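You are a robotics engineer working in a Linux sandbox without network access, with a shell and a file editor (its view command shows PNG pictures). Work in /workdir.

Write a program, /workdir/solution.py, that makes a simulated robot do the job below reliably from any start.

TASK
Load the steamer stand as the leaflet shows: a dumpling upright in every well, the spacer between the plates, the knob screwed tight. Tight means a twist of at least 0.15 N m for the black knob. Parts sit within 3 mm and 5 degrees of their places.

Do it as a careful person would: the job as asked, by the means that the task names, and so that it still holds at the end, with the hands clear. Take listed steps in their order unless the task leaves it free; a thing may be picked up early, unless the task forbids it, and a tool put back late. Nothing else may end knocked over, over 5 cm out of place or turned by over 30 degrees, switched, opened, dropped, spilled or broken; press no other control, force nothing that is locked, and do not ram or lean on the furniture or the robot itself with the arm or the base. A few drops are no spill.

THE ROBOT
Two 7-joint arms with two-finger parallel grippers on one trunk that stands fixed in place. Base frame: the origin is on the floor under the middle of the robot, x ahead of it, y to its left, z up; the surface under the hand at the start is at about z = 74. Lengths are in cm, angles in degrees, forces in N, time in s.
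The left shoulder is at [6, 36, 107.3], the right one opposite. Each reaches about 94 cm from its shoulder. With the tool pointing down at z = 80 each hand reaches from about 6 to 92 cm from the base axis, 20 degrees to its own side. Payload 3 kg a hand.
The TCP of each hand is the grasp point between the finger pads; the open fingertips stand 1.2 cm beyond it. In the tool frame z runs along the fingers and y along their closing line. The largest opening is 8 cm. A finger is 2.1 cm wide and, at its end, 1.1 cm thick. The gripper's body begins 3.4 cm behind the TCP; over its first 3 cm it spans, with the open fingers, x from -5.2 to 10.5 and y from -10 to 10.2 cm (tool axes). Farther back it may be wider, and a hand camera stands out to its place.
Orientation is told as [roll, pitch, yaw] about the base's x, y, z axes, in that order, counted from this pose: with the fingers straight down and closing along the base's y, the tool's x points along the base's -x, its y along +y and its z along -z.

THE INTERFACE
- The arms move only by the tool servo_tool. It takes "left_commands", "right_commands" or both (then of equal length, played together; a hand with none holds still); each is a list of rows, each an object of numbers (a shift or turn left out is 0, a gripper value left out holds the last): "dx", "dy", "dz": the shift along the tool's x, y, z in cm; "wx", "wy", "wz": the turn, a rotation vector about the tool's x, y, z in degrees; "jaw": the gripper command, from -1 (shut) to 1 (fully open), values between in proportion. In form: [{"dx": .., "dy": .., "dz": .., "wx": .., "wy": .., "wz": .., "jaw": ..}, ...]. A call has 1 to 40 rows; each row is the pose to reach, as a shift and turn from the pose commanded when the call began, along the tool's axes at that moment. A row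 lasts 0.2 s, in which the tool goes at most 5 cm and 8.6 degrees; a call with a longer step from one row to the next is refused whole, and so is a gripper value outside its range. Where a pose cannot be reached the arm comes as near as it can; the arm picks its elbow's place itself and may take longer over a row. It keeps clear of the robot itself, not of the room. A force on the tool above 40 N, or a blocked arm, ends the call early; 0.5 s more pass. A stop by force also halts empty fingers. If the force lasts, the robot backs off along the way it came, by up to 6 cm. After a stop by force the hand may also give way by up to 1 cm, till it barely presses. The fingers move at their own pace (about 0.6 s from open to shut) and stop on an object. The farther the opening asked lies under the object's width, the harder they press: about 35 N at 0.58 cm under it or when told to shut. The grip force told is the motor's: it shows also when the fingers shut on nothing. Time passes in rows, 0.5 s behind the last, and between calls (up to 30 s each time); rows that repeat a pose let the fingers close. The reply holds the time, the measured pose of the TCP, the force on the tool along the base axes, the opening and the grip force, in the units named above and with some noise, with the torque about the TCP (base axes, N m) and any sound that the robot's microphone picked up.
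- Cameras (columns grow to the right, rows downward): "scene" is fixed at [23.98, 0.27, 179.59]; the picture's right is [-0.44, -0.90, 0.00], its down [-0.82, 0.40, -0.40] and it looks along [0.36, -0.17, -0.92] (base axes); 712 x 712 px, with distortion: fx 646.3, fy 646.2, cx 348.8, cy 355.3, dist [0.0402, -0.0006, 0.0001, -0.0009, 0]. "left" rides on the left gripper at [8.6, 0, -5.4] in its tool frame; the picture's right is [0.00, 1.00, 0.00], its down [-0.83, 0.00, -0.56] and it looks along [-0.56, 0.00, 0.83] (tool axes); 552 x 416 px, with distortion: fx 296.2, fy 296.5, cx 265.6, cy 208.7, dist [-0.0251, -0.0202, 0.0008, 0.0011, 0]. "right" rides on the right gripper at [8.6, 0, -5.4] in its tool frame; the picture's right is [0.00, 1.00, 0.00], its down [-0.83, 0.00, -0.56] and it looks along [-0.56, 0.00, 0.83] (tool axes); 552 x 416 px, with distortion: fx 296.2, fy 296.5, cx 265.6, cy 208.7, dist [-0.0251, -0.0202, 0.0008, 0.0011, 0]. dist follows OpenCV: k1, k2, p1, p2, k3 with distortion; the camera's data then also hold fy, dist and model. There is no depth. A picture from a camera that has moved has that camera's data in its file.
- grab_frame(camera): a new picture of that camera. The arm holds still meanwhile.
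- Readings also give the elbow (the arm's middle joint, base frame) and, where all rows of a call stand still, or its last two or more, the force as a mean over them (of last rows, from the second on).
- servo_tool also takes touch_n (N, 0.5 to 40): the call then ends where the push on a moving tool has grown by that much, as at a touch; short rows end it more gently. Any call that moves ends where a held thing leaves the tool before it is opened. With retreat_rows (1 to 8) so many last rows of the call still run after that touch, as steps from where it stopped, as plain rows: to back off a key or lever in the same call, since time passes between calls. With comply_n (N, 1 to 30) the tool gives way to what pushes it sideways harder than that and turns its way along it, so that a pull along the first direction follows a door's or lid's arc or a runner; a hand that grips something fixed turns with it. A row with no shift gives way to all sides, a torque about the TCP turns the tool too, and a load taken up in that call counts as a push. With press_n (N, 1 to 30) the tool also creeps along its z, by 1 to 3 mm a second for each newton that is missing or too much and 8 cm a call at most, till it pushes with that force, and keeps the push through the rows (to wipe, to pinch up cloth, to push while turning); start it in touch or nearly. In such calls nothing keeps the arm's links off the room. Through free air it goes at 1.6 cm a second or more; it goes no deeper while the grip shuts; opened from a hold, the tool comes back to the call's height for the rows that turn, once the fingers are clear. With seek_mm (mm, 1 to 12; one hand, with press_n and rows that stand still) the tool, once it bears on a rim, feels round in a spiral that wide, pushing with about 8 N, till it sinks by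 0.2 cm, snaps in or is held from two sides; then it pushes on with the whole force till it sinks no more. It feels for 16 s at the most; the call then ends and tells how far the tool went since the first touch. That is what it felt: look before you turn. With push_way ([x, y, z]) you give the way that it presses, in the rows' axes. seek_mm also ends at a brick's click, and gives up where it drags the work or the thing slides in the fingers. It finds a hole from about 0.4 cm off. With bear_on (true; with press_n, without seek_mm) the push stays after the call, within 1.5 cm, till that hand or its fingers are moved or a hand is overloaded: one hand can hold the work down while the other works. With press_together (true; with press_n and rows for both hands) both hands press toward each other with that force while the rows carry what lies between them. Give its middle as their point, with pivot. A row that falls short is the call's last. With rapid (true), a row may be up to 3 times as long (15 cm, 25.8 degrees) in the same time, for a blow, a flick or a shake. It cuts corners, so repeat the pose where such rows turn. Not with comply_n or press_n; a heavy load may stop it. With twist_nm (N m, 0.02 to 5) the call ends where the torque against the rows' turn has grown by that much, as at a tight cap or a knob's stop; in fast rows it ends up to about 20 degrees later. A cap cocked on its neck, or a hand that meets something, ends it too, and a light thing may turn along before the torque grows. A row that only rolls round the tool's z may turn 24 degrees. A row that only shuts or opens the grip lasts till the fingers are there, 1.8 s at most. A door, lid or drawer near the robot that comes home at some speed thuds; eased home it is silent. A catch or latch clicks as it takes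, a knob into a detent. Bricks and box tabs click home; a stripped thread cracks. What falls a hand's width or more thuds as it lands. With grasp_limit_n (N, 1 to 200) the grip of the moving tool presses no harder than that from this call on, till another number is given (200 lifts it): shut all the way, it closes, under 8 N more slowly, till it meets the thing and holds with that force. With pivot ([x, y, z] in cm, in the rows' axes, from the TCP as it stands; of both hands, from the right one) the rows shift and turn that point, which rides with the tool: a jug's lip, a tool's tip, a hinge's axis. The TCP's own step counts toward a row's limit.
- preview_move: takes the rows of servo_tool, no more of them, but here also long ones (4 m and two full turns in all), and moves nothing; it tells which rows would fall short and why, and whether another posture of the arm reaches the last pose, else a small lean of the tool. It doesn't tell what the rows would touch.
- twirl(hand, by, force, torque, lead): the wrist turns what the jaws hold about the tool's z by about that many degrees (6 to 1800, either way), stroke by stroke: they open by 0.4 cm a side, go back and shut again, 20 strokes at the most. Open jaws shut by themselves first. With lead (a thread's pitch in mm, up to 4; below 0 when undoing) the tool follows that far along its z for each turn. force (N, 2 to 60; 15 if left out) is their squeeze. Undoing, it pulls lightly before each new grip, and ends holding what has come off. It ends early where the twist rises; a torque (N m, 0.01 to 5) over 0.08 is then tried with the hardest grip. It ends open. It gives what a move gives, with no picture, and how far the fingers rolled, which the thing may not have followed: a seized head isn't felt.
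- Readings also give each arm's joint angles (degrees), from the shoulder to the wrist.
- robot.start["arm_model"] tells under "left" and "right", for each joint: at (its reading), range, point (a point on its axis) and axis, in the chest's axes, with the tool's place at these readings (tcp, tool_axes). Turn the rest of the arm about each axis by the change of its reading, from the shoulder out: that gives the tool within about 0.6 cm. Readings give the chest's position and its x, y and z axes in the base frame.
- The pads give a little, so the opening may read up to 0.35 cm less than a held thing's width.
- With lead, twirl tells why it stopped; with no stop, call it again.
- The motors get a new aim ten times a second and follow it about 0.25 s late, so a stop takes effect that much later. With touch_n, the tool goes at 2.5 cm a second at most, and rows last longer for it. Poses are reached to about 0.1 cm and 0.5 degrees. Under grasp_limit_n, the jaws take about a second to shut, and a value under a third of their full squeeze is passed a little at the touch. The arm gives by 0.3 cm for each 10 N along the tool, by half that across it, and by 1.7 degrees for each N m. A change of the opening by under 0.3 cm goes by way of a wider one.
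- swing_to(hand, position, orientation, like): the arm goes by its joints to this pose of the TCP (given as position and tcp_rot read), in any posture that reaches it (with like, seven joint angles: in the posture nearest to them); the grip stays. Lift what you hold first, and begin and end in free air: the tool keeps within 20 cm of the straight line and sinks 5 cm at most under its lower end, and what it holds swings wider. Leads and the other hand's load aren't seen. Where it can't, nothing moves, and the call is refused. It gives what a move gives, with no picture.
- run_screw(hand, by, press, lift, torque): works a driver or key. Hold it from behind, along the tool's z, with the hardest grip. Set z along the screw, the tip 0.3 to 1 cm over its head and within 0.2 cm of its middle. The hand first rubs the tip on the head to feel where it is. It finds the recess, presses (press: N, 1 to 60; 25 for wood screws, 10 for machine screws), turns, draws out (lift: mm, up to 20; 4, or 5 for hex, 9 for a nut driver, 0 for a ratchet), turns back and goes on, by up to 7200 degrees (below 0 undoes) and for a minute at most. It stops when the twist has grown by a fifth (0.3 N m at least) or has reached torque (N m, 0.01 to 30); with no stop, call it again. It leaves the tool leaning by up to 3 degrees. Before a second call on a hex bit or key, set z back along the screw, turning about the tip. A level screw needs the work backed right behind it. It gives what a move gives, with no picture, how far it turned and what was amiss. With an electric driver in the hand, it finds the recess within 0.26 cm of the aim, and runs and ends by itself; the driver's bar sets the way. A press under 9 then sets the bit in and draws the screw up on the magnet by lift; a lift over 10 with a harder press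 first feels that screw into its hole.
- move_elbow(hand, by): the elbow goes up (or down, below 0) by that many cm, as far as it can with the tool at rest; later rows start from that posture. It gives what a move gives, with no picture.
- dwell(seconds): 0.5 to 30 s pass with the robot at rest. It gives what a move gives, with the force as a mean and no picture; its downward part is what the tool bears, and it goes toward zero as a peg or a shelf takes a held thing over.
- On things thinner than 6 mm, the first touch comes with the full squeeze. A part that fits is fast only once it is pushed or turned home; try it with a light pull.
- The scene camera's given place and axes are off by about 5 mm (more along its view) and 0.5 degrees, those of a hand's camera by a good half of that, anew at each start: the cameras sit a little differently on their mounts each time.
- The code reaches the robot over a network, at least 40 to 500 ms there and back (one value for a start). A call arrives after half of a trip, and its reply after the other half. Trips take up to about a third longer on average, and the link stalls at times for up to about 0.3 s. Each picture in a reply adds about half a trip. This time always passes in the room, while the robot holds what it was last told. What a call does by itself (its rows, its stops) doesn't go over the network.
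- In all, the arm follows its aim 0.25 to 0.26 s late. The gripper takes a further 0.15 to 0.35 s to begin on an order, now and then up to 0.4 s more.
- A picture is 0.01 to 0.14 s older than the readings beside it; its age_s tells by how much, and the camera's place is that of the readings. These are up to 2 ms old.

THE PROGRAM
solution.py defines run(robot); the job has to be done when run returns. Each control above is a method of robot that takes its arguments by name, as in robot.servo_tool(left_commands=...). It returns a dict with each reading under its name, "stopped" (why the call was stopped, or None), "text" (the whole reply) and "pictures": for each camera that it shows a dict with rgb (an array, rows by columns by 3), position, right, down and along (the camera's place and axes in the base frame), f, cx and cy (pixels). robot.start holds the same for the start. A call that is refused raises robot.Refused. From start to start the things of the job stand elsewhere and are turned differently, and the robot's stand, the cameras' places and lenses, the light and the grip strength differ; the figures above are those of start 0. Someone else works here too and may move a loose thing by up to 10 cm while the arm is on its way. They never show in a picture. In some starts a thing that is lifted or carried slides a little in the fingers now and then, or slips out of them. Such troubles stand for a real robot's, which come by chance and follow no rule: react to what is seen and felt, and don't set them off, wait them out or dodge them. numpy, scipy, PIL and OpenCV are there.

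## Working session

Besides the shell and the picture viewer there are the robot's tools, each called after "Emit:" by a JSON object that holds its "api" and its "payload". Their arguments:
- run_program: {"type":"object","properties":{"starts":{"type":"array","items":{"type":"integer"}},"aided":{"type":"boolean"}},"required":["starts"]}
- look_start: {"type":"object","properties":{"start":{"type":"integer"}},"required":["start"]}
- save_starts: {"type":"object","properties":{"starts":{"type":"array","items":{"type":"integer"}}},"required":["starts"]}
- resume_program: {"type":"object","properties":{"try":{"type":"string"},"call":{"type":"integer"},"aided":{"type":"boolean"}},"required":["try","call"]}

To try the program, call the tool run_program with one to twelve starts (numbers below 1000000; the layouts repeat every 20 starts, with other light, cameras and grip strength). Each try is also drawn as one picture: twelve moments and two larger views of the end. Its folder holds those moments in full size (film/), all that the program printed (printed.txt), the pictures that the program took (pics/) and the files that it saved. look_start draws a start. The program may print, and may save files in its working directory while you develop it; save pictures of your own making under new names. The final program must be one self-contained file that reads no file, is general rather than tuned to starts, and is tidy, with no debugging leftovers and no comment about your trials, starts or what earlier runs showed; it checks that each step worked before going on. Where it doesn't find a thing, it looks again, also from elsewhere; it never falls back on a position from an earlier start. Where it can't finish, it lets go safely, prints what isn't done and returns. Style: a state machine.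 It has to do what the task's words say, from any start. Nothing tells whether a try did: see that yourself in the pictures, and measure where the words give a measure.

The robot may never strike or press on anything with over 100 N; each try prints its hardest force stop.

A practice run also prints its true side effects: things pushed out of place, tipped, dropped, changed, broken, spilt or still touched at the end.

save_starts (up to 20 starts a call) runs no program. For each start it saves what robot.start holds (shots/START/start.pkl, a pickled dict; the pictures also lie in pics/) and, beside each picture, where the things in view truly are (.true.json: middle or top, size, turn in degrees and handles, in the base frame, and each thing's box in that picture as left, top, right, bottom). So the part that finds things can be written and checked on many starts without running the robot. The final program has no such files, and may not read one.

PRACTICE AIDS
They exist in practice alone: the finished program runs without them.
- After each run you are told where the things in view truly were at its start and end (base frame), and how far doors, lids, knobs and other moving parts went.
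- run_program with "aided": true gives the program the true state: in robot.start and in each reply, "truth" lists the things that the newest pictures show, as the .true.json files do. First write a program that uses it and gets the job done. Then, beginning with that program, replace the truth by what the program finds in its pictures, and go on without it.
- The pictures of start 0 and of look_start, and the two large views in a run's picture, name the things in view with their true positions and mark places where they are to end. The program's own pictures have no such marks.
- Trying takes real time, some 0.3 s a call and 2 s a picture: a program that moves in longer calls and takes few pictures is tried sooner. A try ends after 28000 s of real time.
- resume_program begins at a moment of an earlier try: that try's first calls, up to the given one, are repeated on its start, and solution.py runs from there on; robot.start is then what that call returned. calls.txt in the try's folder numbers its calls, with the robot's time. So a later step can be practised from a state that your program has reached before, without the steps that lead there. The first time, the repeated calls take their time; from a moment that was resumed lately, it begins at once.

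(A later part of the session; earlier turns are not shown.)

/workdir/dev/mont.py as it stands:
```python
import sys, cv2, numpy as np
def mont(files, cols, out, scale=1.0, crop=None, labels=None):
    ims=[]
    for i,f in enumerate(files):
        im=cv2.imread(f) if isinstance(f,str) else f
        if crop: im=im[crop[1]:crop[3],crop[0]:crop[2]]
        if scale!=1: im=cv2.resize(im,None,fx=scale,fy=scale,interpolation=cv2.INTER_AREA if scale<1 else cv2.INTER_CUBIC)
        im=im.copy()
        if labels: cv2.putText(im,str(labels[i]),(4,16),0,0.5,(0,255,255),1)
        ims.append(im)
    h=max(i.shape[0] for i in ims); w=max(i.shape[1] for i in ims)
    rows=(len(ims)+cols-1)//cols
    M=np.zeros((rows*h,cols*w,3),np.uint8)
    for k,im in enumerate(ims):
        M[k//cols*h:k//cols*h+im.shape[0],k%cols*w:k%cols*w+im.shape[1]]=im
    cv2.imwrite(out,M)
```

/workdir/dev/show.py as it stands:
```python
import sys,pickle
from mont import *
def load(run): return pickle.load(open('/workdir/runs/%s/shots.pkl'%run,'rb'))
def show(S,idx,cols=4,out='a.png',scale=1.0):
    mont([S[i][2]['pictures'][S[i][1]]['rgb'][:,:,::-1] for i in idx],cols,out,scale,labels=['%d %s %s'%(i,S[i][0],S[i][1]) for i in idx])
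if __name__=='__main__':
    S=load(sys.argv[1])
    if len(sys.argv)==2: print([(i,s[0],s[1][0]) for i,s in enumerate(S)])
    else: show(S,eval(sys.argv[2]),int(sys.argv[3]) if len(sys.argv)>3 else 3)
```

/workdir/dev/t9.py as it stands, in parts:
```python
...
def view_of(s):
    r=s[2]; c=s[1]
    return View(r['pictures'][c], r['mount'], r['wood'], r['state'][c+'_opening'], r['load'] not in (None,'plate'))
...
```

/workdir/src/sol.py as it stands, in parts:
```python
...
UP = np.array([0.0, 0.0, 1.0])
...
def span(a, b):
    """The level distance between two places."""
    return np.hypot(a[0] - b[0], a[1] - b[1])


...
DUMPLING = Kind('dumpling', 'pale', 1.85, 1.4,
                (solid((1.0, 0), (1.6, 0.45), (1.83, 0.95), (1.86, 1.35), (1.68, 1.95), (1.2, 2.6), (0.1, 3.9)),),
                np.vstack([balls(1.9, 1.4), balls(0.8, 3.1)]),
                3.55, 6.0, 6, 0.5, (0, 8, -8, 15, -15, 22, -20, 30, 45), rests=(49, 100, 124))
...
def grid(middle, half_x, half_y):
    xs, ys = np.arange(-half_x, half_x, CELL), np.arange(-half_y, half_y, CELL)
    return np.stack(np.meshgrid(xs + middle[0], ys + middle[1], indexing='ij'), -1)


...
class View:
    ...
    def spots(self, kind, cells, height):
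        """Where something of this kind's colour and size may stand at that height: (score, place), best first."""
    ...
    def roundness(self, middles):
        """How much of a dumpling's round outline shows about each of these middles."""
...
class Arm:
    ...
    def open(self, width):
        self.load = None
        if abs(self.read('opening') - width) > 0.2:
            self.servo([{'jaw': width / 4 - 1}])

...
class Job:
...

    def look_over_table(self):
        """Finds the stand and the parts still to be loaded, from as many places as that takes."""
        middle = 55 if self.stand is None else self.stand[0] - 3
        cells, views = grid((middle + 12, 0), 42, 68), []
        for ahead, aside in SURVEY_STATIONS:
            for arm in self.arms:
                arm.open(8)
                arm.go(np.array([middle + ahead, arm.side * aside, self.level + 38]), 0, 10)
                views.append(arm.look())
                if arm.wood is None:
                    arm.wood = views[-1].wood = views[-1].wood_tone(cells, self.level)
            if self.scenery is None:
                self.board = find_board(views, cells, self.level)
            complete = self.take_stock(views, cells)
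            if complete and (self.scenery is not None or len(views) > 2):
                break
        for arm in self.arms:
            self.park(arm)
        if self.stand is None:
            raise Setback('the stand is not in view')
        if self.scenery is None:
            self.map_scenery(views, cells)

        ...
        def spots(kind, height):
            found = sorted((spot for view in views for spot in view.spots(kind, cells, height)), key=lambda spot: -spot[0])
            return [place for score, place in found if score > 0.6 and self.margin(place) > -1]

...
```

View /workdir/dev/a.png

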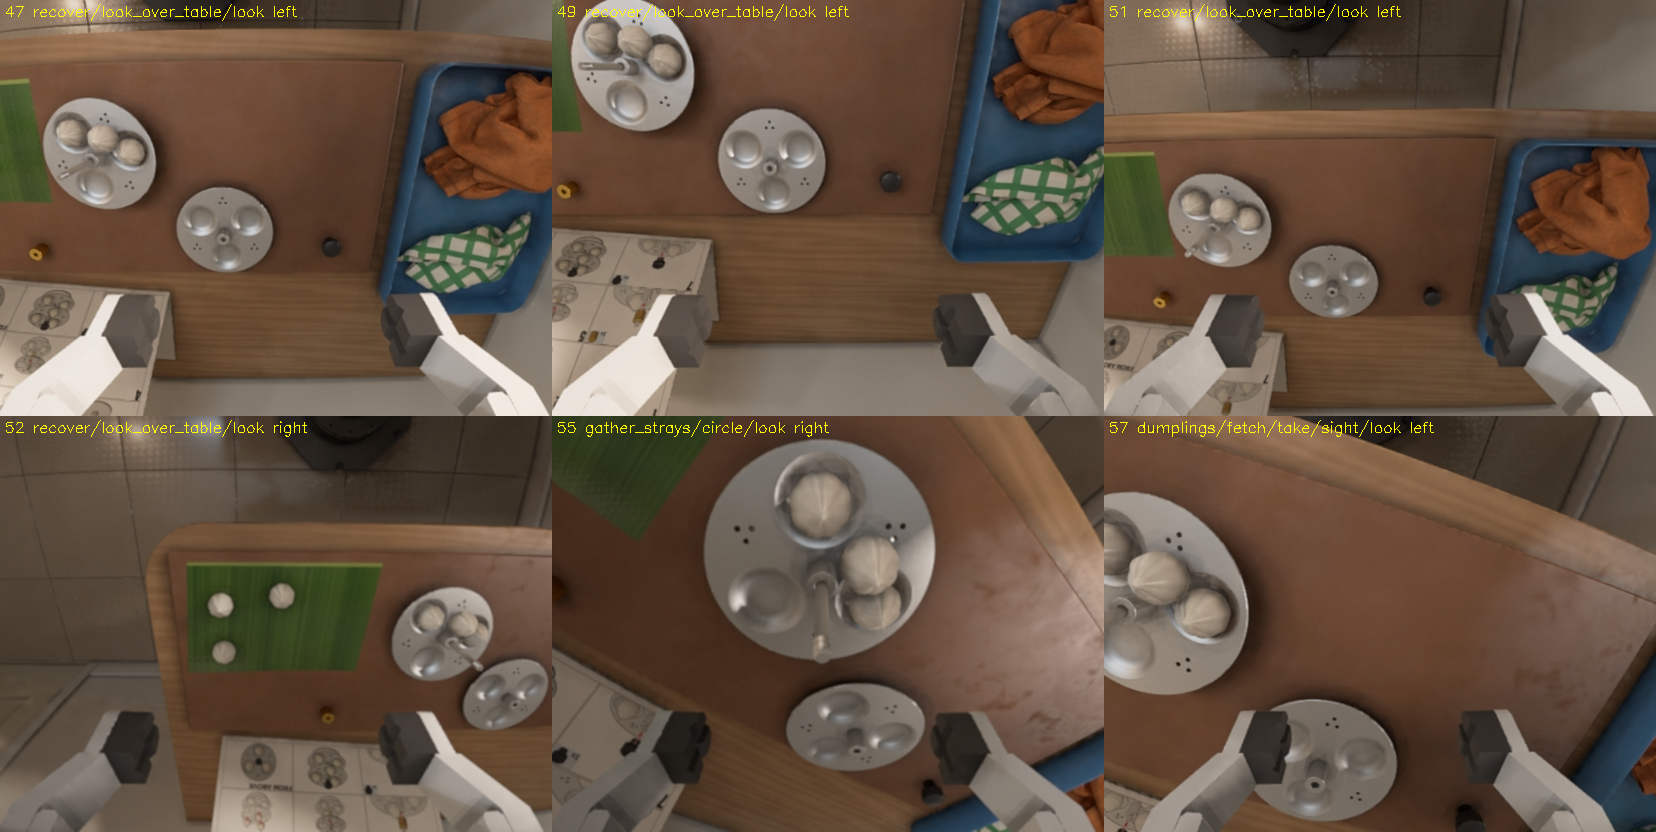

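```bash
cd /workdir/dev; cat t9.py | head -30; cat > t25.py <<'EOF'
import sys; sys.path.insert(0,'/workdir/src')
from sol import *
from show import *
from t9 import view_of
np.set_printoptions(precision=2,suppress=True)
S=load('029_start30')
cells=grid((60,0),42,68)
for i in range(47,53):
    v=view_of(S[i])
    sp=v.spots(DUMPLING,cells,75.05)
    print(i,[('%.2f'%s,p[:2],'%.2f'%v.roundness(p[None]+UP*1.4)[0]) for s,p in sp])
EOF
python t25.py; python show.py 029_start30 "[48,50]" 2
```

```text
import sys,glob,time,pickle; sys.path.insert(0,'../src')
from sol import *
from show import load
np.set_printoptions(precision=2,suppress=True,linewidth=200)
def view_of(s):
    r=s[2]; c=s[1]
    return View(r['pictures'][c], r['mount'], r['wood'], r['state'][c+'_opening'], r['load'] not in (None,'plate'))
def lying(lean):
    p=Rotation.from_euler('y',lean,degrees=True).apply(DUMPLING.shape[0]-1.4*UP)
    return (p-UP*p[:,2].min(),)
def resid(views,shape,pose):
    out=[]
    for v in views:
        scale=v.lens['f']/np.linalg.norm(pose[:3]+UP*1.4-v.place)
        pts,pix,nor,size=v.outline(shape,pose,v.mount)
        e,w=v.edges(pix,nor,np.full(len(pix),max(0.5*scale,3)))
        m=abs(((e-pix)*nor).sum(1))/scale
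        out.append(np.mean(np.where(w>0.2,np.minimum(m,0.4),0.4)**2)**.5)
    return np.array(out)
if __name__=='__main__':
  L=lying(124)
  for run in sorted(glob.glob('../runs/023_start*')):
    run=run.split('/')[-1]; S=load(run)
    for i,s in enumerate(S):
        if s[0].endswith('dumplings/fetch/take/sight/look') and i+2<len(S) and S[i+2][0].endswith('grasp/look'):
            tcp=np.array(S[i+2][2]['state'][s[1]+'_position'])
            t=min([t for t in S[i+2][2]['truth'] if 'dumpling' in t['name']],key=lambda t:span(t['centre'],tcp))
            V=[view_of(S[i+k]) for k in range(3)]
            g=upright(np.r_[tcp[:2],75.0]); t0=time.time()
            txt=''
47 [('0.63', array([74., 57.]), '0.10'), ('0.55', array([67.75, 64.  ]), '0.27'), ('0.54', array([33.25,  7.5 ]), '0.00'), ('0.51', array([33.25, -7.25]), '0.10'), ('0.50', array([101.75,  26.75]), '-0.11'), ('0.47', array([33.25, 48.25]), '0.11'), ('0.47', array([101.75,  17.  ]), '-0.09'), ('0.46', array([101.75,  43.25]), '-0.14'), ('0.46', array([33.25, 62.25]), '0.11'), ('0.46', array([101.75,  21.25]), '-0.03'), ('0.46', array([101.75,  32.25]), '-0.11'), ('0.46', array([101.75,  32.5 ]), '-0.12'), ('0.46', array([101.75,  32.75]), '-0.13'), ('0.46', array([101.75,  33.25]), '-0.11'), ('0.46', array([101.75,  33.5 ]), '-0.11'), ('0.46', array([101.75,  33.75]), '-0.12'), ('0.46', array([101.75,  34.  ]), '-0.12'), ('0.46', array([101.75,  34.25]), '-0.12'), ('0.46', array([101.75,  34.5 ]), '-0.12'), ('0.46', array([101.75,  34.75]), '-0.10'), ('0.46', array([101.75,  35.  ]), '-0.10'), ('0.46', array([101.75,  35.25]), '-0.12'), ('0.46', array([101.75,  35.75]), '-0.13'), ('0.46', array([101.75,  36.75]), '-0.12'), ('0.46', array([101.75,  37.25]), '-0.11'), ('0.46', array([101.75,  37.5 ]), '-0.13'),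 ('0.46', array([101.75,  40.5 ]), '-0.09')]
48 [('0.97', array([ 55., -33.]), '0.73'), ('0.97', array([ 46.5, -33. ]), '0.77'), ('0.97', array([ 45. , -23.5]), '0.77'), ('0.57', array([ 97.  , -45.75]), '0.01'), ('0.53', array([ 75.25, -33.  ]), '0.11'), ('0.52', array([32.75, -6.25]), '0.03'), ('0.51', array([37.25,  2.75]), '-0.05'), ('0.50', array([ 33.25, -26.5 ]), '0.01'), ('0.50', array([ 33.25, -26.25]), '0.01'), ('0.50', array([ 33.25, -26.  ]), '0.01'), ('0.50', array([ 33.25, -25.75]), '0.06'), ('0.50', array([ 33.25, -25.5 ]), '0.04'), ('0.50', array([ 33.25, -25.25]), '0.05'), ('0.50', array([ 33.25, -25.  ]), '0.02'), ('0.50', array([ 33.5 , -32.75]), '-0.01')]
49 [('0.54', array([78.75,  6.25]), '0.06'), ('0.49', array([67.25, 63.75]), '0.25'), ('0.46', array([70.75, 67.75]), '0.21')]
50 [('0.99', array([ 44.75, -23.5 ]), '0.40'), ('0.98', array([ 46.75, -33.  ]), '0.85'), ('0.97', array([ 55., -33.]), '0.80'), ('0.52', array([ 75.75, -33.  ]), '0.11'), ('0.49', array([85.  ,  8.75]), '0.06'), ('0.48', array([71.25, 19.  ]), '0.00')]
51 [('0.77', array([92.25,  5.25]), '0.10'), ('0.63', array([101.75,  34.75]), '-0.05'), ('0.63', array([101.75,  35.  ]), '-0.04'), ('0.61', array([78.75,  6.75]), '0.06'), ('0.60', array([84.25,  6.25]), '0.00'), ('0.59', array([101.75,  17.  ]), '-0.01'), ('0.58', array([101.75,  44.25]), '-0.09'), ('0.57', array([101.75,  21.  ]), '0.00'), ('0.57', array([101.75,  21.25]), '-0.01'), ('0.57', array([101.75,  21.5 ]), '-0.03'), ('0.57', array([101.75,  21.75]), '-0.04'), ('0.57', array([101.75,  22.  ]), '-0.02'), ('0.57', array([101.75,  22.25]), '-0.01'), ('0.57', array([101.75,  22.5 ]), '-0.01'), ('0.57', array([101.75,  22.75]), '-0.02'), ('0.57', array([101.75,  23.  ]), '-0.01'), ('0.57', array([101.75,  23.25]), '-0.01'),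 ('0.57', array([101.75,  23.5 ]), '-0.00'), ('0.57', array([101.75,  23.75]), '-0.00'), ('0.57', array([101.75,  24.  ]), '-0.01'), ('0.57', array([101.75,  24.25]), '-0.02'), ('0.57', array([101.75,  24.5 ]), '-0.02'), ('0.57', array([101.75,  24.75]), '-0.02'), ('0.57', array([101.75,  25.  ]), '-0.02'), ('0.57', array([101.75,  25.25]), '-0.02'), ('0.57', array([101.75,  25.5 ]), '-0.01'), ('0.57', array([101.75,  25.75]), '0.00'), ('0.57', array([101.75,  26.  ]), '-0.02'), ('0.57', array([101.75,  26.25]), '-0.04'), ('0.57', array([101.75,  26.5 ]), '-0.05'), ('0.57', array([101.75,  26.75]), '-0.05'), ('0.57', array([101.75,  27.  ]), '-0.05'), ('0.57', array([101.75,  27.25]), '-0.05'), ('0.57', array([101.75,  27.5 ]), '-0.05'), ('0.57', array([101.75,  27.75]), '-0.04'), ('0.57', array([101.75,  28.  ]), '-0.02'), ('0.57', array([101.75,  28.25]), '-0.02'), ('0.57', array([101.75,  28.5 ]), '-0.04'), ('0.57', array([101.75,  28.75]), '-0.05'), ('0.57', array([101.75,  29.  ]), '-0.05'), ('0.57', array([101.75,  29.25]), '-0.05'), ('0.57', array([101.75,  40.5 ]), '-0.11'), ('0.57', array([101.75,  40.75]), '-0.11'), ('0.57', array([101.75,  41.  ]), '-0.11'), ('0.57', array([101.75,  41.25]), '-0.09')]
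52 [('0.98', array([ 55., -33.]), '0.67'), ('0.98', array([ 46.5, -33. ]), '0.66'), ('0.97', array([ 45. , -23.5]), '0.72'), ('0.64', array([46.5, 19. ]), '0.00'), ('0.57', array([ 90.  , -45.75]), '0.03'), ('0.53', array([ 74.75, -33.  ]), '0.10'), ('0.49', array([101.75, -41.5 ]), '-0.01'), ('0.47', array([37.,  6.]), '-0.10')]
```

View /workdir/dev/a.png

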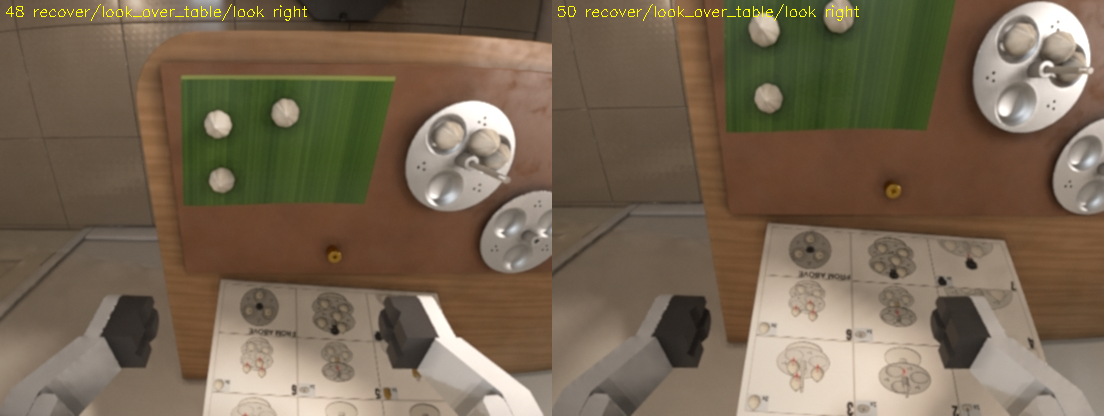

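```bash
cd /workdir/dev; cat > t26.py <<'EOF'
import sys,glob,os; sys.path.insert(0,'/workdir/src')
from sol import *
from show import *
from t9 import view_of
np.set_printoptions(precision=2,suppress=True)
rows=[]
for run in sorted(glob.glob('../runs/02[3579]_start*')):
    run=run.split('/')[-1]
    if not os.path.exists('../runs/%s/shots.pkl'%run): continue
    S=load(run); n=0
    wood={}
    for s in S:
        if s[2]['wood'] is not None: wood[s[1]]=s[2]['wood']
    for i,s in enumerate(S):
        if 'look_over_table' not in s[0] or not s[2].get('truth'): continue
        n+=1
        if n>30: break
        s[2]['wood']=wood[s[1]]
        v=view_of(s); T=s[2]['truth']
        cells=grid((62,0),26,50)
        D=[t for t in T if 'dumpling' in t['name'] and 'centre' in t]
        P=[t for t in T if ('plate' in t['name'] or 'stand' in t['name']) and 'centre' in t]
        for sc,p in v.spots(DUMPLING,cells,75.0):
            if sc<0.58: continue
            if any(span(p,t['centre'])<8.8 for t in P): continue
            d=min([span(p,t['centre']) for t in D] or [99])
            offs=np.array([[a,b,1.4] for a in (-.25,0,.25) for b in (-.25,0,.25)])
            r=v.roundness(p+offs)
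            tilt=min(D,key=lambda t:span(p,t['centre']))['tilt'] if D else 0
            rows.append((run,i,sc,r[4],r.max(),d,tilt,p))
pickle.dump(rows,open('t26.pkl','wb'))
tr=[r for r in rows if r[5]<1.5]; fa=[r for r in rows if r[5]>=1.5]
print(len(tr),len(fa))
for r in sorted(tr,key=lambda r:r[2]+r[4])[:25]: print('T',r[0],r[1],np.array(r[2:7]),r[7])
for r in sorted(fa,key=lambda r:-r[2]-r[4])[:25]: print('F',r[0],r[1],np.array(r[2:7]),r[7])
EOF
time python t26.py
```

```text
870 509
T 029_start36 114 [0.63 0.1  0.15 1.31 0.  ] [ 76.25 -25.    75.  ]
T 023_start5 42 [0.58 0.09 0.22 0.75 0.  ] [ 71.5  -16.75  75.  ]
T 023_start8 0 [0.66 0.07 0.17 0.56 0.  ] [ 69.75 -18.5   75.  ]
T 025_start6 0 [0.7  0.04 0.14 1.07 0.  ] [ 65.   -16.75  75.  ]
T 025_start5 28 [0.64 0.17 0.25 0.9  0.  ] [ 70. -16.  75.]
T 023_start9 2 [0.71 0.12 0.22 1.   0.  ] [ 65.  -12.5  75. ]
T 025_start5 47 [0.68 0.18 0.26 0.9  0.  ] [ 70. -16.  75.]
T 023_start5 32 [0.65 0.17 0.3  0.65 0.  ] [ 70.   -16.25  75.  ]
T 025_start5 28 [0.62 0.29 0.37 0.47 0.  ] [69.25 -4.25 75.  ]
T 029_start19 63 [  0.62   0.4    0.4    0.56 124.  ] [53.5   1.25 75.  ]
T 029_start19 82 [  0.65   0.36   0.37   0.56 124.  ] [53.5   1.25 75.  ]
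T 029_start19 92 [  0.62   0.39   0.41   0.56 124.  ] [53.5   1.25 75.  ]
T 029_start19 78 [  0.62   0.41   0.41   0.56 124.  ] [53.5   1.25 75.  ]
T 025_start12 32 [0.62 0.31 0.43 0.36 0.  ] [58.5  -8.25 75.  ]
T 025_start5 54 [0.79 0.25 0.3  0.65 0.  ] [ 70.   -16.25  75.  ]
T 025_start5 33 [0.8  0.27 0.3  0.65 0.  ] [ 70.   -16.25  75.  ]
T 027_start17 0 [0.85 0.2  0.25 0.59 0.  ] [ 70.   -17.75  75.  ]
T 029_start19 84 [  0.62   0.48   0.48   0.56 124.  ] [53.5   1.25 75.  ]
T 025_start1 0 [0.84 0.12 0.27 0.46 0.  ] [ 53.   -11.75  75.  ]
T 023_start1 0 [0.88 0.25 0.32 0.22 0.  ] [ 53. -12.  75.]
T 023_start9 0 [0.88 0.32 0.32 0.5  0.  ] [ 55. -13.  75.]
T 029_start19 87 [  0.78   0.39   0.45   0.56 124.  ] [53.5   1.25 75.  ]
T 025_start5 45 [0.89 0.35 0.35 0.4  0.  ] [ 70.  -16.5  75. ]
T 027_start16 2 [0.93 0.33 0.35 0.56 0.  ] [54.75 -8.5  75.  ]
T 023_start7 2 [0.94 0.29 0.34 0.5  0.  ] [55.  -8.5 75. ]
F 027_start19 84 [ 0.74  0.23  0.3  39.58  0.  ] [43.   47.25 75.  ]
F 027_start19 90 [ 0.71  0.16  0.33 39.47  0.  ] [43.25 47.25 75.  ]
F 027_start19 81 [ 0.74  0.24  0.3  39.58  0.  ] [43.   47.25 75.  ]
F 027_start19 93 [ 0.7   0.07  0.33 39.47  0.  ] [43.25 47.25 75.  ]
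F 029_start19 78 [ 0.76  0.14  0.26 39.74  1.  ] [43.25 47.25 75.  ]
F 027_start19 69 [ 0.74  0.21  0.28 39.81  0.  ] [43.  47.5 75. ]
F 027_start18 2 [ 0.75  0.15  0.26 25.12  0.  ] [86.5 -6.  75. ]
F 029_start19 130 [ 0.77  0.18  0.24 39.74  0.  ] [43.25 47.25 75.  ]
F 029_start19 121 [ 0.75  0.23  0.26 39.85  0.  ] [43.   47.25 75.  ]
F 027_start19 66 [ 0.73  0.14  0.27 39.7   0.  ] [43.25 47.5  75.  ]
F 027_start19 87 [ 0.71  0.22  0.29 39.58  0.  ] [43.   47.25 75.  ]
F 029_start19 56 [ 0.75  0.17  0.25 39.47  1.  ] [43.25 47.25 75.  ]
F 029_start19 92 [ 0.74  0.19  0.25 39.74  0.  ] [43.25 47.25 75.  ]
F 023_start6 3 [ 0.76  0.2   0.23 22.59  0.  ] [ 87.   -35.25  75.  ]
F 027_start19 78 [ 0.7   0.11  0.28 39.7   0.  ] [43.25 47.5  75.  ]
F 023_start1 3 [ 0.73  0.2   0.25 22.62  0.  ] [ 87.   -38.25  75.  ]
F 029_start36 3 [ 0.72  0.19  0.25 26.49  0.  ] [87.    5.75 75.  ]
F 025_start6 3 [ 0.76  0.2   0.21 22.59  0.  ] [ 87.   -35.25  75.  ]
F 029_start19 42 [ 0.74  0.17  0.23 39.7   1.  ] [43.25 47.5  75.  ]
F 029_start36 111 [ 0.72  0.12  0.24 21.36  0.  ] [86.75  6.   75.  ]
F 027_start19 96 [ 0.73  0.15  0.23 39.7   0.  ] [43.25 47.5  75.  ]
F 023_start6 106 [  0.77   0.14   0.19  45.97 124.  ] [ 87.25 -35.5   75.  ]
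F 023_start13 3 [ 0.71  0.18  0.24 27.31  0.  ] [ 87.   -39.75  75.  ]
F 023_start9 97 [ 0.77  0.18  0.18 16.64  0.  ] [43.   3.5 75. ]
F 027_start15 3 [ 0.72  0.16  0.23 27.9   0.  ] [ 87.25 -34.    75.  ]
real	1m42.162s
user	1m37.120s
sys	0m2.445s
```

```bash
cd /workdir; for r in 029_start19 029_start23 029_start36; do echo == $r; dev/lg $r 0 5000 230 | grep -E "stand_up.*(straddle/go|lower_and_let_go/slide|close_on)|TOPPLED\? stand_up" | sed -e 's/stand_up\/set_aside\/set_down\///; s/stand_up\/grasp\///; s/Tz [-0-9.]* //' | cut -c1-190; done
```

```text
== 029_start19
 304.5 TOPPLED? stand_up (124,array([57.37,-6.15,75.04,38.09])) 3 truth tilt 124 [57.8,-5.8,76.4]
 320.5 r straddle/go [57.39,-6.2,76.87] [-0.1,10.1,50.2] F [0.8,0.1,0.2] op 6.1 ff 0.0 
 323.6 r close_on/grip [57.39,-6.2,76.87] [-0.1,10.1,50.2] F [0.1,-0.4,-0.1] op 3.62 ff 8.6 
 339.5 r lower_and_let_go/slide [57.29,-8.71,76.94] [0.3,-24.1,107.7] F [-0.4,0.4,-0.2] op 3.62 ff 8.2 HELD [-0.59 -0.13 0.41] tilt 92 yaw -101 ['STOP17: touch
 379.4 TOPPLED? stand_up (124,array([56.94,-7.48,75.04,95.75])) 3 truth tilt 124 [56.9,-7.0,76.4]
 399.9 r straddle/go [56.94,-7.51,76.68] [0.2,0.0,-70.5] F [-1.3,0.8,0.1] op 6.0 ff 0.0 
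 403.2 r close_on/grip [56.94,-7.51,76.69] [0.3,0.0,-70.5] F [-0.6,0.2,0.0] op 3.6 ff 7.8 
 417.8 r lower_and_let_go/slide [60.0,-9.19,78.47] [0.2,52.9,-33.6] F [0.5,0.0,-0.1] op 3.6 ff 7.1 HELD [0.43 0.1 0.36] tilt 73 yaw 72 ['STOP9: touch
 450.2 TOPPLED? stand_up (124,array([ 58.41, -8.27, 75.04,138.29])) 3 truth tilt 124 [58.1,-8.0,76.4]
 467.6 r straddle/go [58.41,-8.1,76.69] [0.3,-10.0,-41.9] F [-0.1,0.6,-0.4] op 5.97 ff 0.0 
 470.5 r close_on/grip [58.4,-8.06,76.72] [0.3,-10.0,-42.4] F [1.0,1.0,-0.1] op 3.73 ff 6.8 
 982.0 TOPPLED? stand_up (124,array([ 66.84,-26.42, 75.04, 2.24])) 3 truth tilt 124 [67.3,-26.4,76.4]
 997.5 r straddle/go [67.02,-26.47,76.97] [0.0,-24.2,179.0] F [0.4,0.3,0.4] op 6.03 ff 0.0 
1000.4 r close_on/grip [67.02,-26.47,76.97] [0.0,-24.2,179.0] F [-1.3,0.1,0.6] op 3.7 ff 5.7 
1018.2 r lower_and_let_go/slide [66.97,-26.71,77.07] [0.3,52.8,68.9] F [0.3,0.8,0.5] op 3.7 ff 5.5 HELD [ 0.55 -0.06 0.35] tilt 47 yaw 63 ['STOP17: touch
1051.2 TOPPLED? stand_up (49,array([ 66.75,-26.94, 75.04,248.74])) 3 truth tilt 49 [66.6,-27.3,77.2]
1063.2 r straddle/go [66.66,-27.0,76.74] [-0.2,0.2,68.5] F [-0.2,0.0,0.2] op 6.07 ff 0.1 
1066.3 r close_on/grip [66.66,-27.01,76.75] [-0.2,0.2,68.4] F [0.3,0.5,0.6] op 3.74 ff 5.4 
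1082.0 r lower_and_let_go/slide [66.77,-27.22,76.61] [-0.1,42.2,58.2] F [1.2,0.0,-0.1] op 3.74 ff 5.3 HELD [ 0.37 -0.02 -0.46] tilt 8 yaw 55 ['STOP19: touch
1113.5 TOPPLED? stand_up None 3 truth tilt 0 [66.9,-27.0,76.9]
== 029_start23
 306.9 TOPPLED? stand_up (124,array([ 53.14,-15.1 , 75.02,101.69])) 3 truth tilt 124 [53.1,-14.5,76.4]
 325.3 r straddle/go [53.19,-15.03,76.54] [-0.1,0.1,-75.7] F [0.3,0.2,0.3] op 5.96 ff 0.0 
 328.6 r close_on/grip [53.19,-15.02,76.54] [-0.1,0.1,-75.7] F [0.3,0.2,0.1] op 3.7 ff 5.2 
 351.4 r lower_and_let_go/slide [50.2,11.83,76.73] [-0.1,53.2,137.4] F [0.3,0.5,0.0] op 3.7 ff 5.2 HELD [0.56 0.04 0.13] tilt 71 yaw 87 ['STOP18: touch
 387.6 TOPPLED? stand_up (124,array([ 51.35, 10.72, 75.02,317.67])) 3 truth tilt 124 [51.7,10.4,76.4]
 406.7 l straddle/go [51.33,10.68,76.72] [-0.1,-9.9,160.8] F [0.3,-0.7,-0.5] op 6.0 ff 0.1 
 409.6 l close_on/grip [51.33,10.69,76.73] [-0.1,-9.9,160.8] F [0.6,-1.0,0.1] op 3.6 ff 4.4 
 431.2 l lower_and_let_go/slide [50.42,11.81,76.87] [-0.2,52.7,41.4] F [0.2,-0.4,0.0] op 3.59 ff 3.7 HELD [0.63 0.25 0.28] tilt 67 yaw 81 ['STOP17: touch
 470.2 TOPPLED? stand_up (124,array([ 48.36, 11.44, 75.02,200.76])) 3 truth tilt 124 [47.9,11.3,76.4]
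 482.2 l straddle/go [48.28,11.34,77.04] [-0.3,-23.8,10.2] F [0.8,-0.1,-0.5] op 6.01 ff 0.1 
 486.4 l close_on/grip [48.22,11.43,76.93] [-0.2,-24.0,9.7] F [-0.2,-0.2,-0.1] op 3.69 ff 5.0 
 502.4 l lower_and_let_go/slide [50.37,11.87,77.08] [0.6,53.2,41.9] F [0.1,0.4,-0.1] op 3.69 ff 5.2 HELD [ 0.53 -0.11 0.34] tilt 47 yaw 116 ['STOP17: touch
 535.4 TOPPLED? stand_up (49,array([ 49.99, 11.91, 75.02,222.26])) 3 truth tilt 49 [49.7,11.6,77.2]
 547.6 l straddle/go [49.91,11.88,76.5] [-0.3,0.0,61.4] F [0.5,-0.4,-0.7] op 6.02 ff 0.0 
 551.3 l close_on/grip [49.91,11.88,76.52] [-0.3,0.0,61.4] F [-0.6,-0.1,0.4] op 3.61 ff 7.9 
 566.9 l lower_and_let_go/slide [50.67,12.39,76.59] [0.1,41.9,42.2] F [-0.5,0.2,-0.2] op 3.61 ff 7.9 HELD [ 0.35 0.14 -0.64] tilt 14 yaw 113 ['STOP20: touch
 599.9 TOPPLED? stand_up None 3 truth tilt 0 [51.2,12.4,76.9]
 841.8 TOPPLED? stand_up None 3 truth tilt 0 [59.2,-18.8,76.9]
1118.8 TOPPLED? stand_up (49,array([ 50.7 ,-24.56, 75.02,325.89])) 3 truth tilt 49 [51.1,-24.7,77.2]
1135.0 r straddle/go [50.6,-24.6,76.87] [-0.1,22.1,-25.3] F [0.6,-0.5,-0.3] op 6.03 ff 0.1 
1139.2 r close_on/grip [50.6,-24.42,76.88] [-0.1,22.1,-25.3] F [-0.4,-0.3,0.3] op 3.68 ff 6.6 
1158.4 r lower_and_let_go/slide [50.59,-24.79,76.54] [0.0,-24.2,114.2] F [0.4,-0.8,0.0] op 3.68 ff 6.9 HELD [-0.38 -0.09 -0.44] tilt 7 yaw -24 ['STOP19: touch
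1198.1 TOPPLED? stand_up None 3 truth tilt 0 [50.4,-24.8,76.9]
== 029_start36
 332.3 TOPPLED? stand_up (124,array([57.15,-5.44,75.05,30.12])) 3 truth tilt 124 [57.5,-5.1,76.4]
 348.5 r straddle/go [57.19,-5.51,76.85] [0.0,9.9,50.5] F [-0.5,-0.2,-0.8] op 6.04 ff 0.1 
 353.2 r close_on/grip [57.2,-5.53,76.82] [-0.1,10.2,50.5] F [0.6,0.4,-0.1] op 3.64 ff 5.0 
 370.6 r lower_and_let_go/slide [55.62,-8.01,76.87] [0.3,-24.2,129.6] F [0.6,0.5,-0.1] op 3.63 ff 5.4 HELD [-0.63 -0.14 0.25] tilt 91 yaw -101 ['STOP18: touch
 410.9 TOPPLED? stand_up (124,array([ 54.83, -7.14, 75.05,121.47])) 3 truth tilt 124 [54.5,-6.7,76.4]
 430.6 r straddle/go [54.86,-7.01,76.81] [0.1,9.9,-39.5] F [-0.4,-0.5,0.3] op 5.99 ff 0.1 
 436.6 r close_on/grip [54.71,-7.07,76.8] [0.1,9.9,-39.5] F [1.3,0.6,0.5] op 3.63 ff 8.6 
 457.5 r lower_and_let_go/slide [75.78,-25.33,77.67] [0.5,52.9,108.6] F [-0.3,-0.3,0.6] op 3.63 ff 8.4 HELD [0.27 0.16 0.48] tilt 83 yaw 71 ['STOP14: touch
 491.0 TOPPLED? stand_up (124,array([ 76.32,-26.68, 75.05,278.99])) 3 truth tilt 124 [76.4,-27.2,76.4]
 505.3 r straddle/go [76.32,-26.77,76.7] [-0.2,-10.0,57.4] F [-0.3,-1.1,-0.4] op 5.97 ff 0.0 
 508.7 r close_on/grip [76.35,-26.78,76.74] [-0.1,-10.0,57.9] F [-0.6,-0.1,0.0] op 3.64 ff 3.3 
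 525.3 r lower_and_let_go/slide [76.37,-27.03,76.87] [-0.1,53.0,97.2] F [0.0,0.0,0.0] op 3.64 ff 4.4 HELD [ 0.36 -0.38 0.26] tilt 75 yaw 87 ['STOP18: touch
 561.1 TOPPLED? stand_up (124,array([ 77.53,-28.25, 75.05,311.99])) 3 truth tilt 124 [77.8,-28.6,76.4]
 575.7 r straddle/go [77.55,-28.22,76.64] [-0.3,-0.1,146.6] F [0.0,0.2,0.3] op 6.0 ff 0.1 
 579.7 r close_on/grip [77.54,-28.22,76.64] [-0.3,-0.1,146.6] F [0.5,0.4,0.9] op 3.64 ff 5.5 
 596.6 r lower_and_let_go/slide [76.08,-27.72,76.87] [0.6,53.0,96.4] F [0.1,0.2,0.7] op 3.64 ff 5.2 HELD [0.47 0.13 0.24] tilt 73 yaw 50 ['STOP18: touch
 631.6 TOPPLED? stand_up (124,array([ 75.42,-29.55, 75.05,289.13])) 3 truth tilt 124 [75.6,-30.0,76.4]
 647.2 r straddle/go [75.5,-29.56,76.68] [0.2,-0.1,125.1] F [0.1,0.0,0.8] op 5.95 ff 0.0 
 651.6 r close_on/grip [75.51,-29.57,76.68] [0.2,-0.1,125.5] F [0.3,0.2,-0.2] op 3.6 ff 5.0 
 668.3 r lower_and_let_go/slide [75.5,-27.56,76.94] [0.3,53.0,97.4] F [-0.5,-0.1,-0.4] op 3.6 ff 5.0 HELD [0.38 0.15 0.24] tilt 73 yaw 71 ['STOP18: touch
 709.3 TOPPLED? stand_up (124,array([ 75.85,-29.25, 75.05,269.42])) 3 truth tilt 124 [75.8,-29.7,76.4]
 723.9 r straddle/go [75.76,-29.25,76.68] [-0.2,0.0,55.4] F [0.3,0.7,0.3] op 5.95 ff 0.1 
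 729.3 r close_on/grip [75.74,-29.24,76.68] [0.2,0.1,55.4] F [0.1,-0.1,-0.3] op 3.61 ff 5.6 
 746.1 r lower_and_let_go/slide [75.78,-27.27,76.85] [-0.1,52.7,97.1] F [-0.3,0.4,-0.8] op 3.61 ff 5.1 HELD [ 0.4 -0.26 0.28] tilt 78 yaw 96 ['STOP19: touch
 781.7 TOPPLED? stand_up (100,array([ 76.1 ,-27.03, 75.05,307.89])) 3 truth tilt 79 [76.4,-27.5,76.9]
 795.1 r straddle/go [76.06,-26.91,76.66] [0.0,0.2,137.3] F [0.3,0.0,0.5] op 6.06 ff 0.1 
 799.4 r close_on/grip [76.06,-26.91,76.66] [0.0,0.2,137.3] F [0.2,0.2,0.7] op 3.68 ff 5.0 
 816.0 r lower_and_let_go/slide [76.22,-27.13,76.62] [-0.6,53.0,97.5] F [-0.1,-0.2,1.0] op 3.68 ff 5.4 HELD [ 0.69 0.15 -0.21] tilt 28 yaw 18 ['STOP18: touch
 849.2 TOPPLED? stand_up None 3 truth tilt 0 [76.4,-26.3,76.9]
1104.7 TOPPLED? stand_up None 3 truth tilt 0 [65.5,-8.4,76.9]
```

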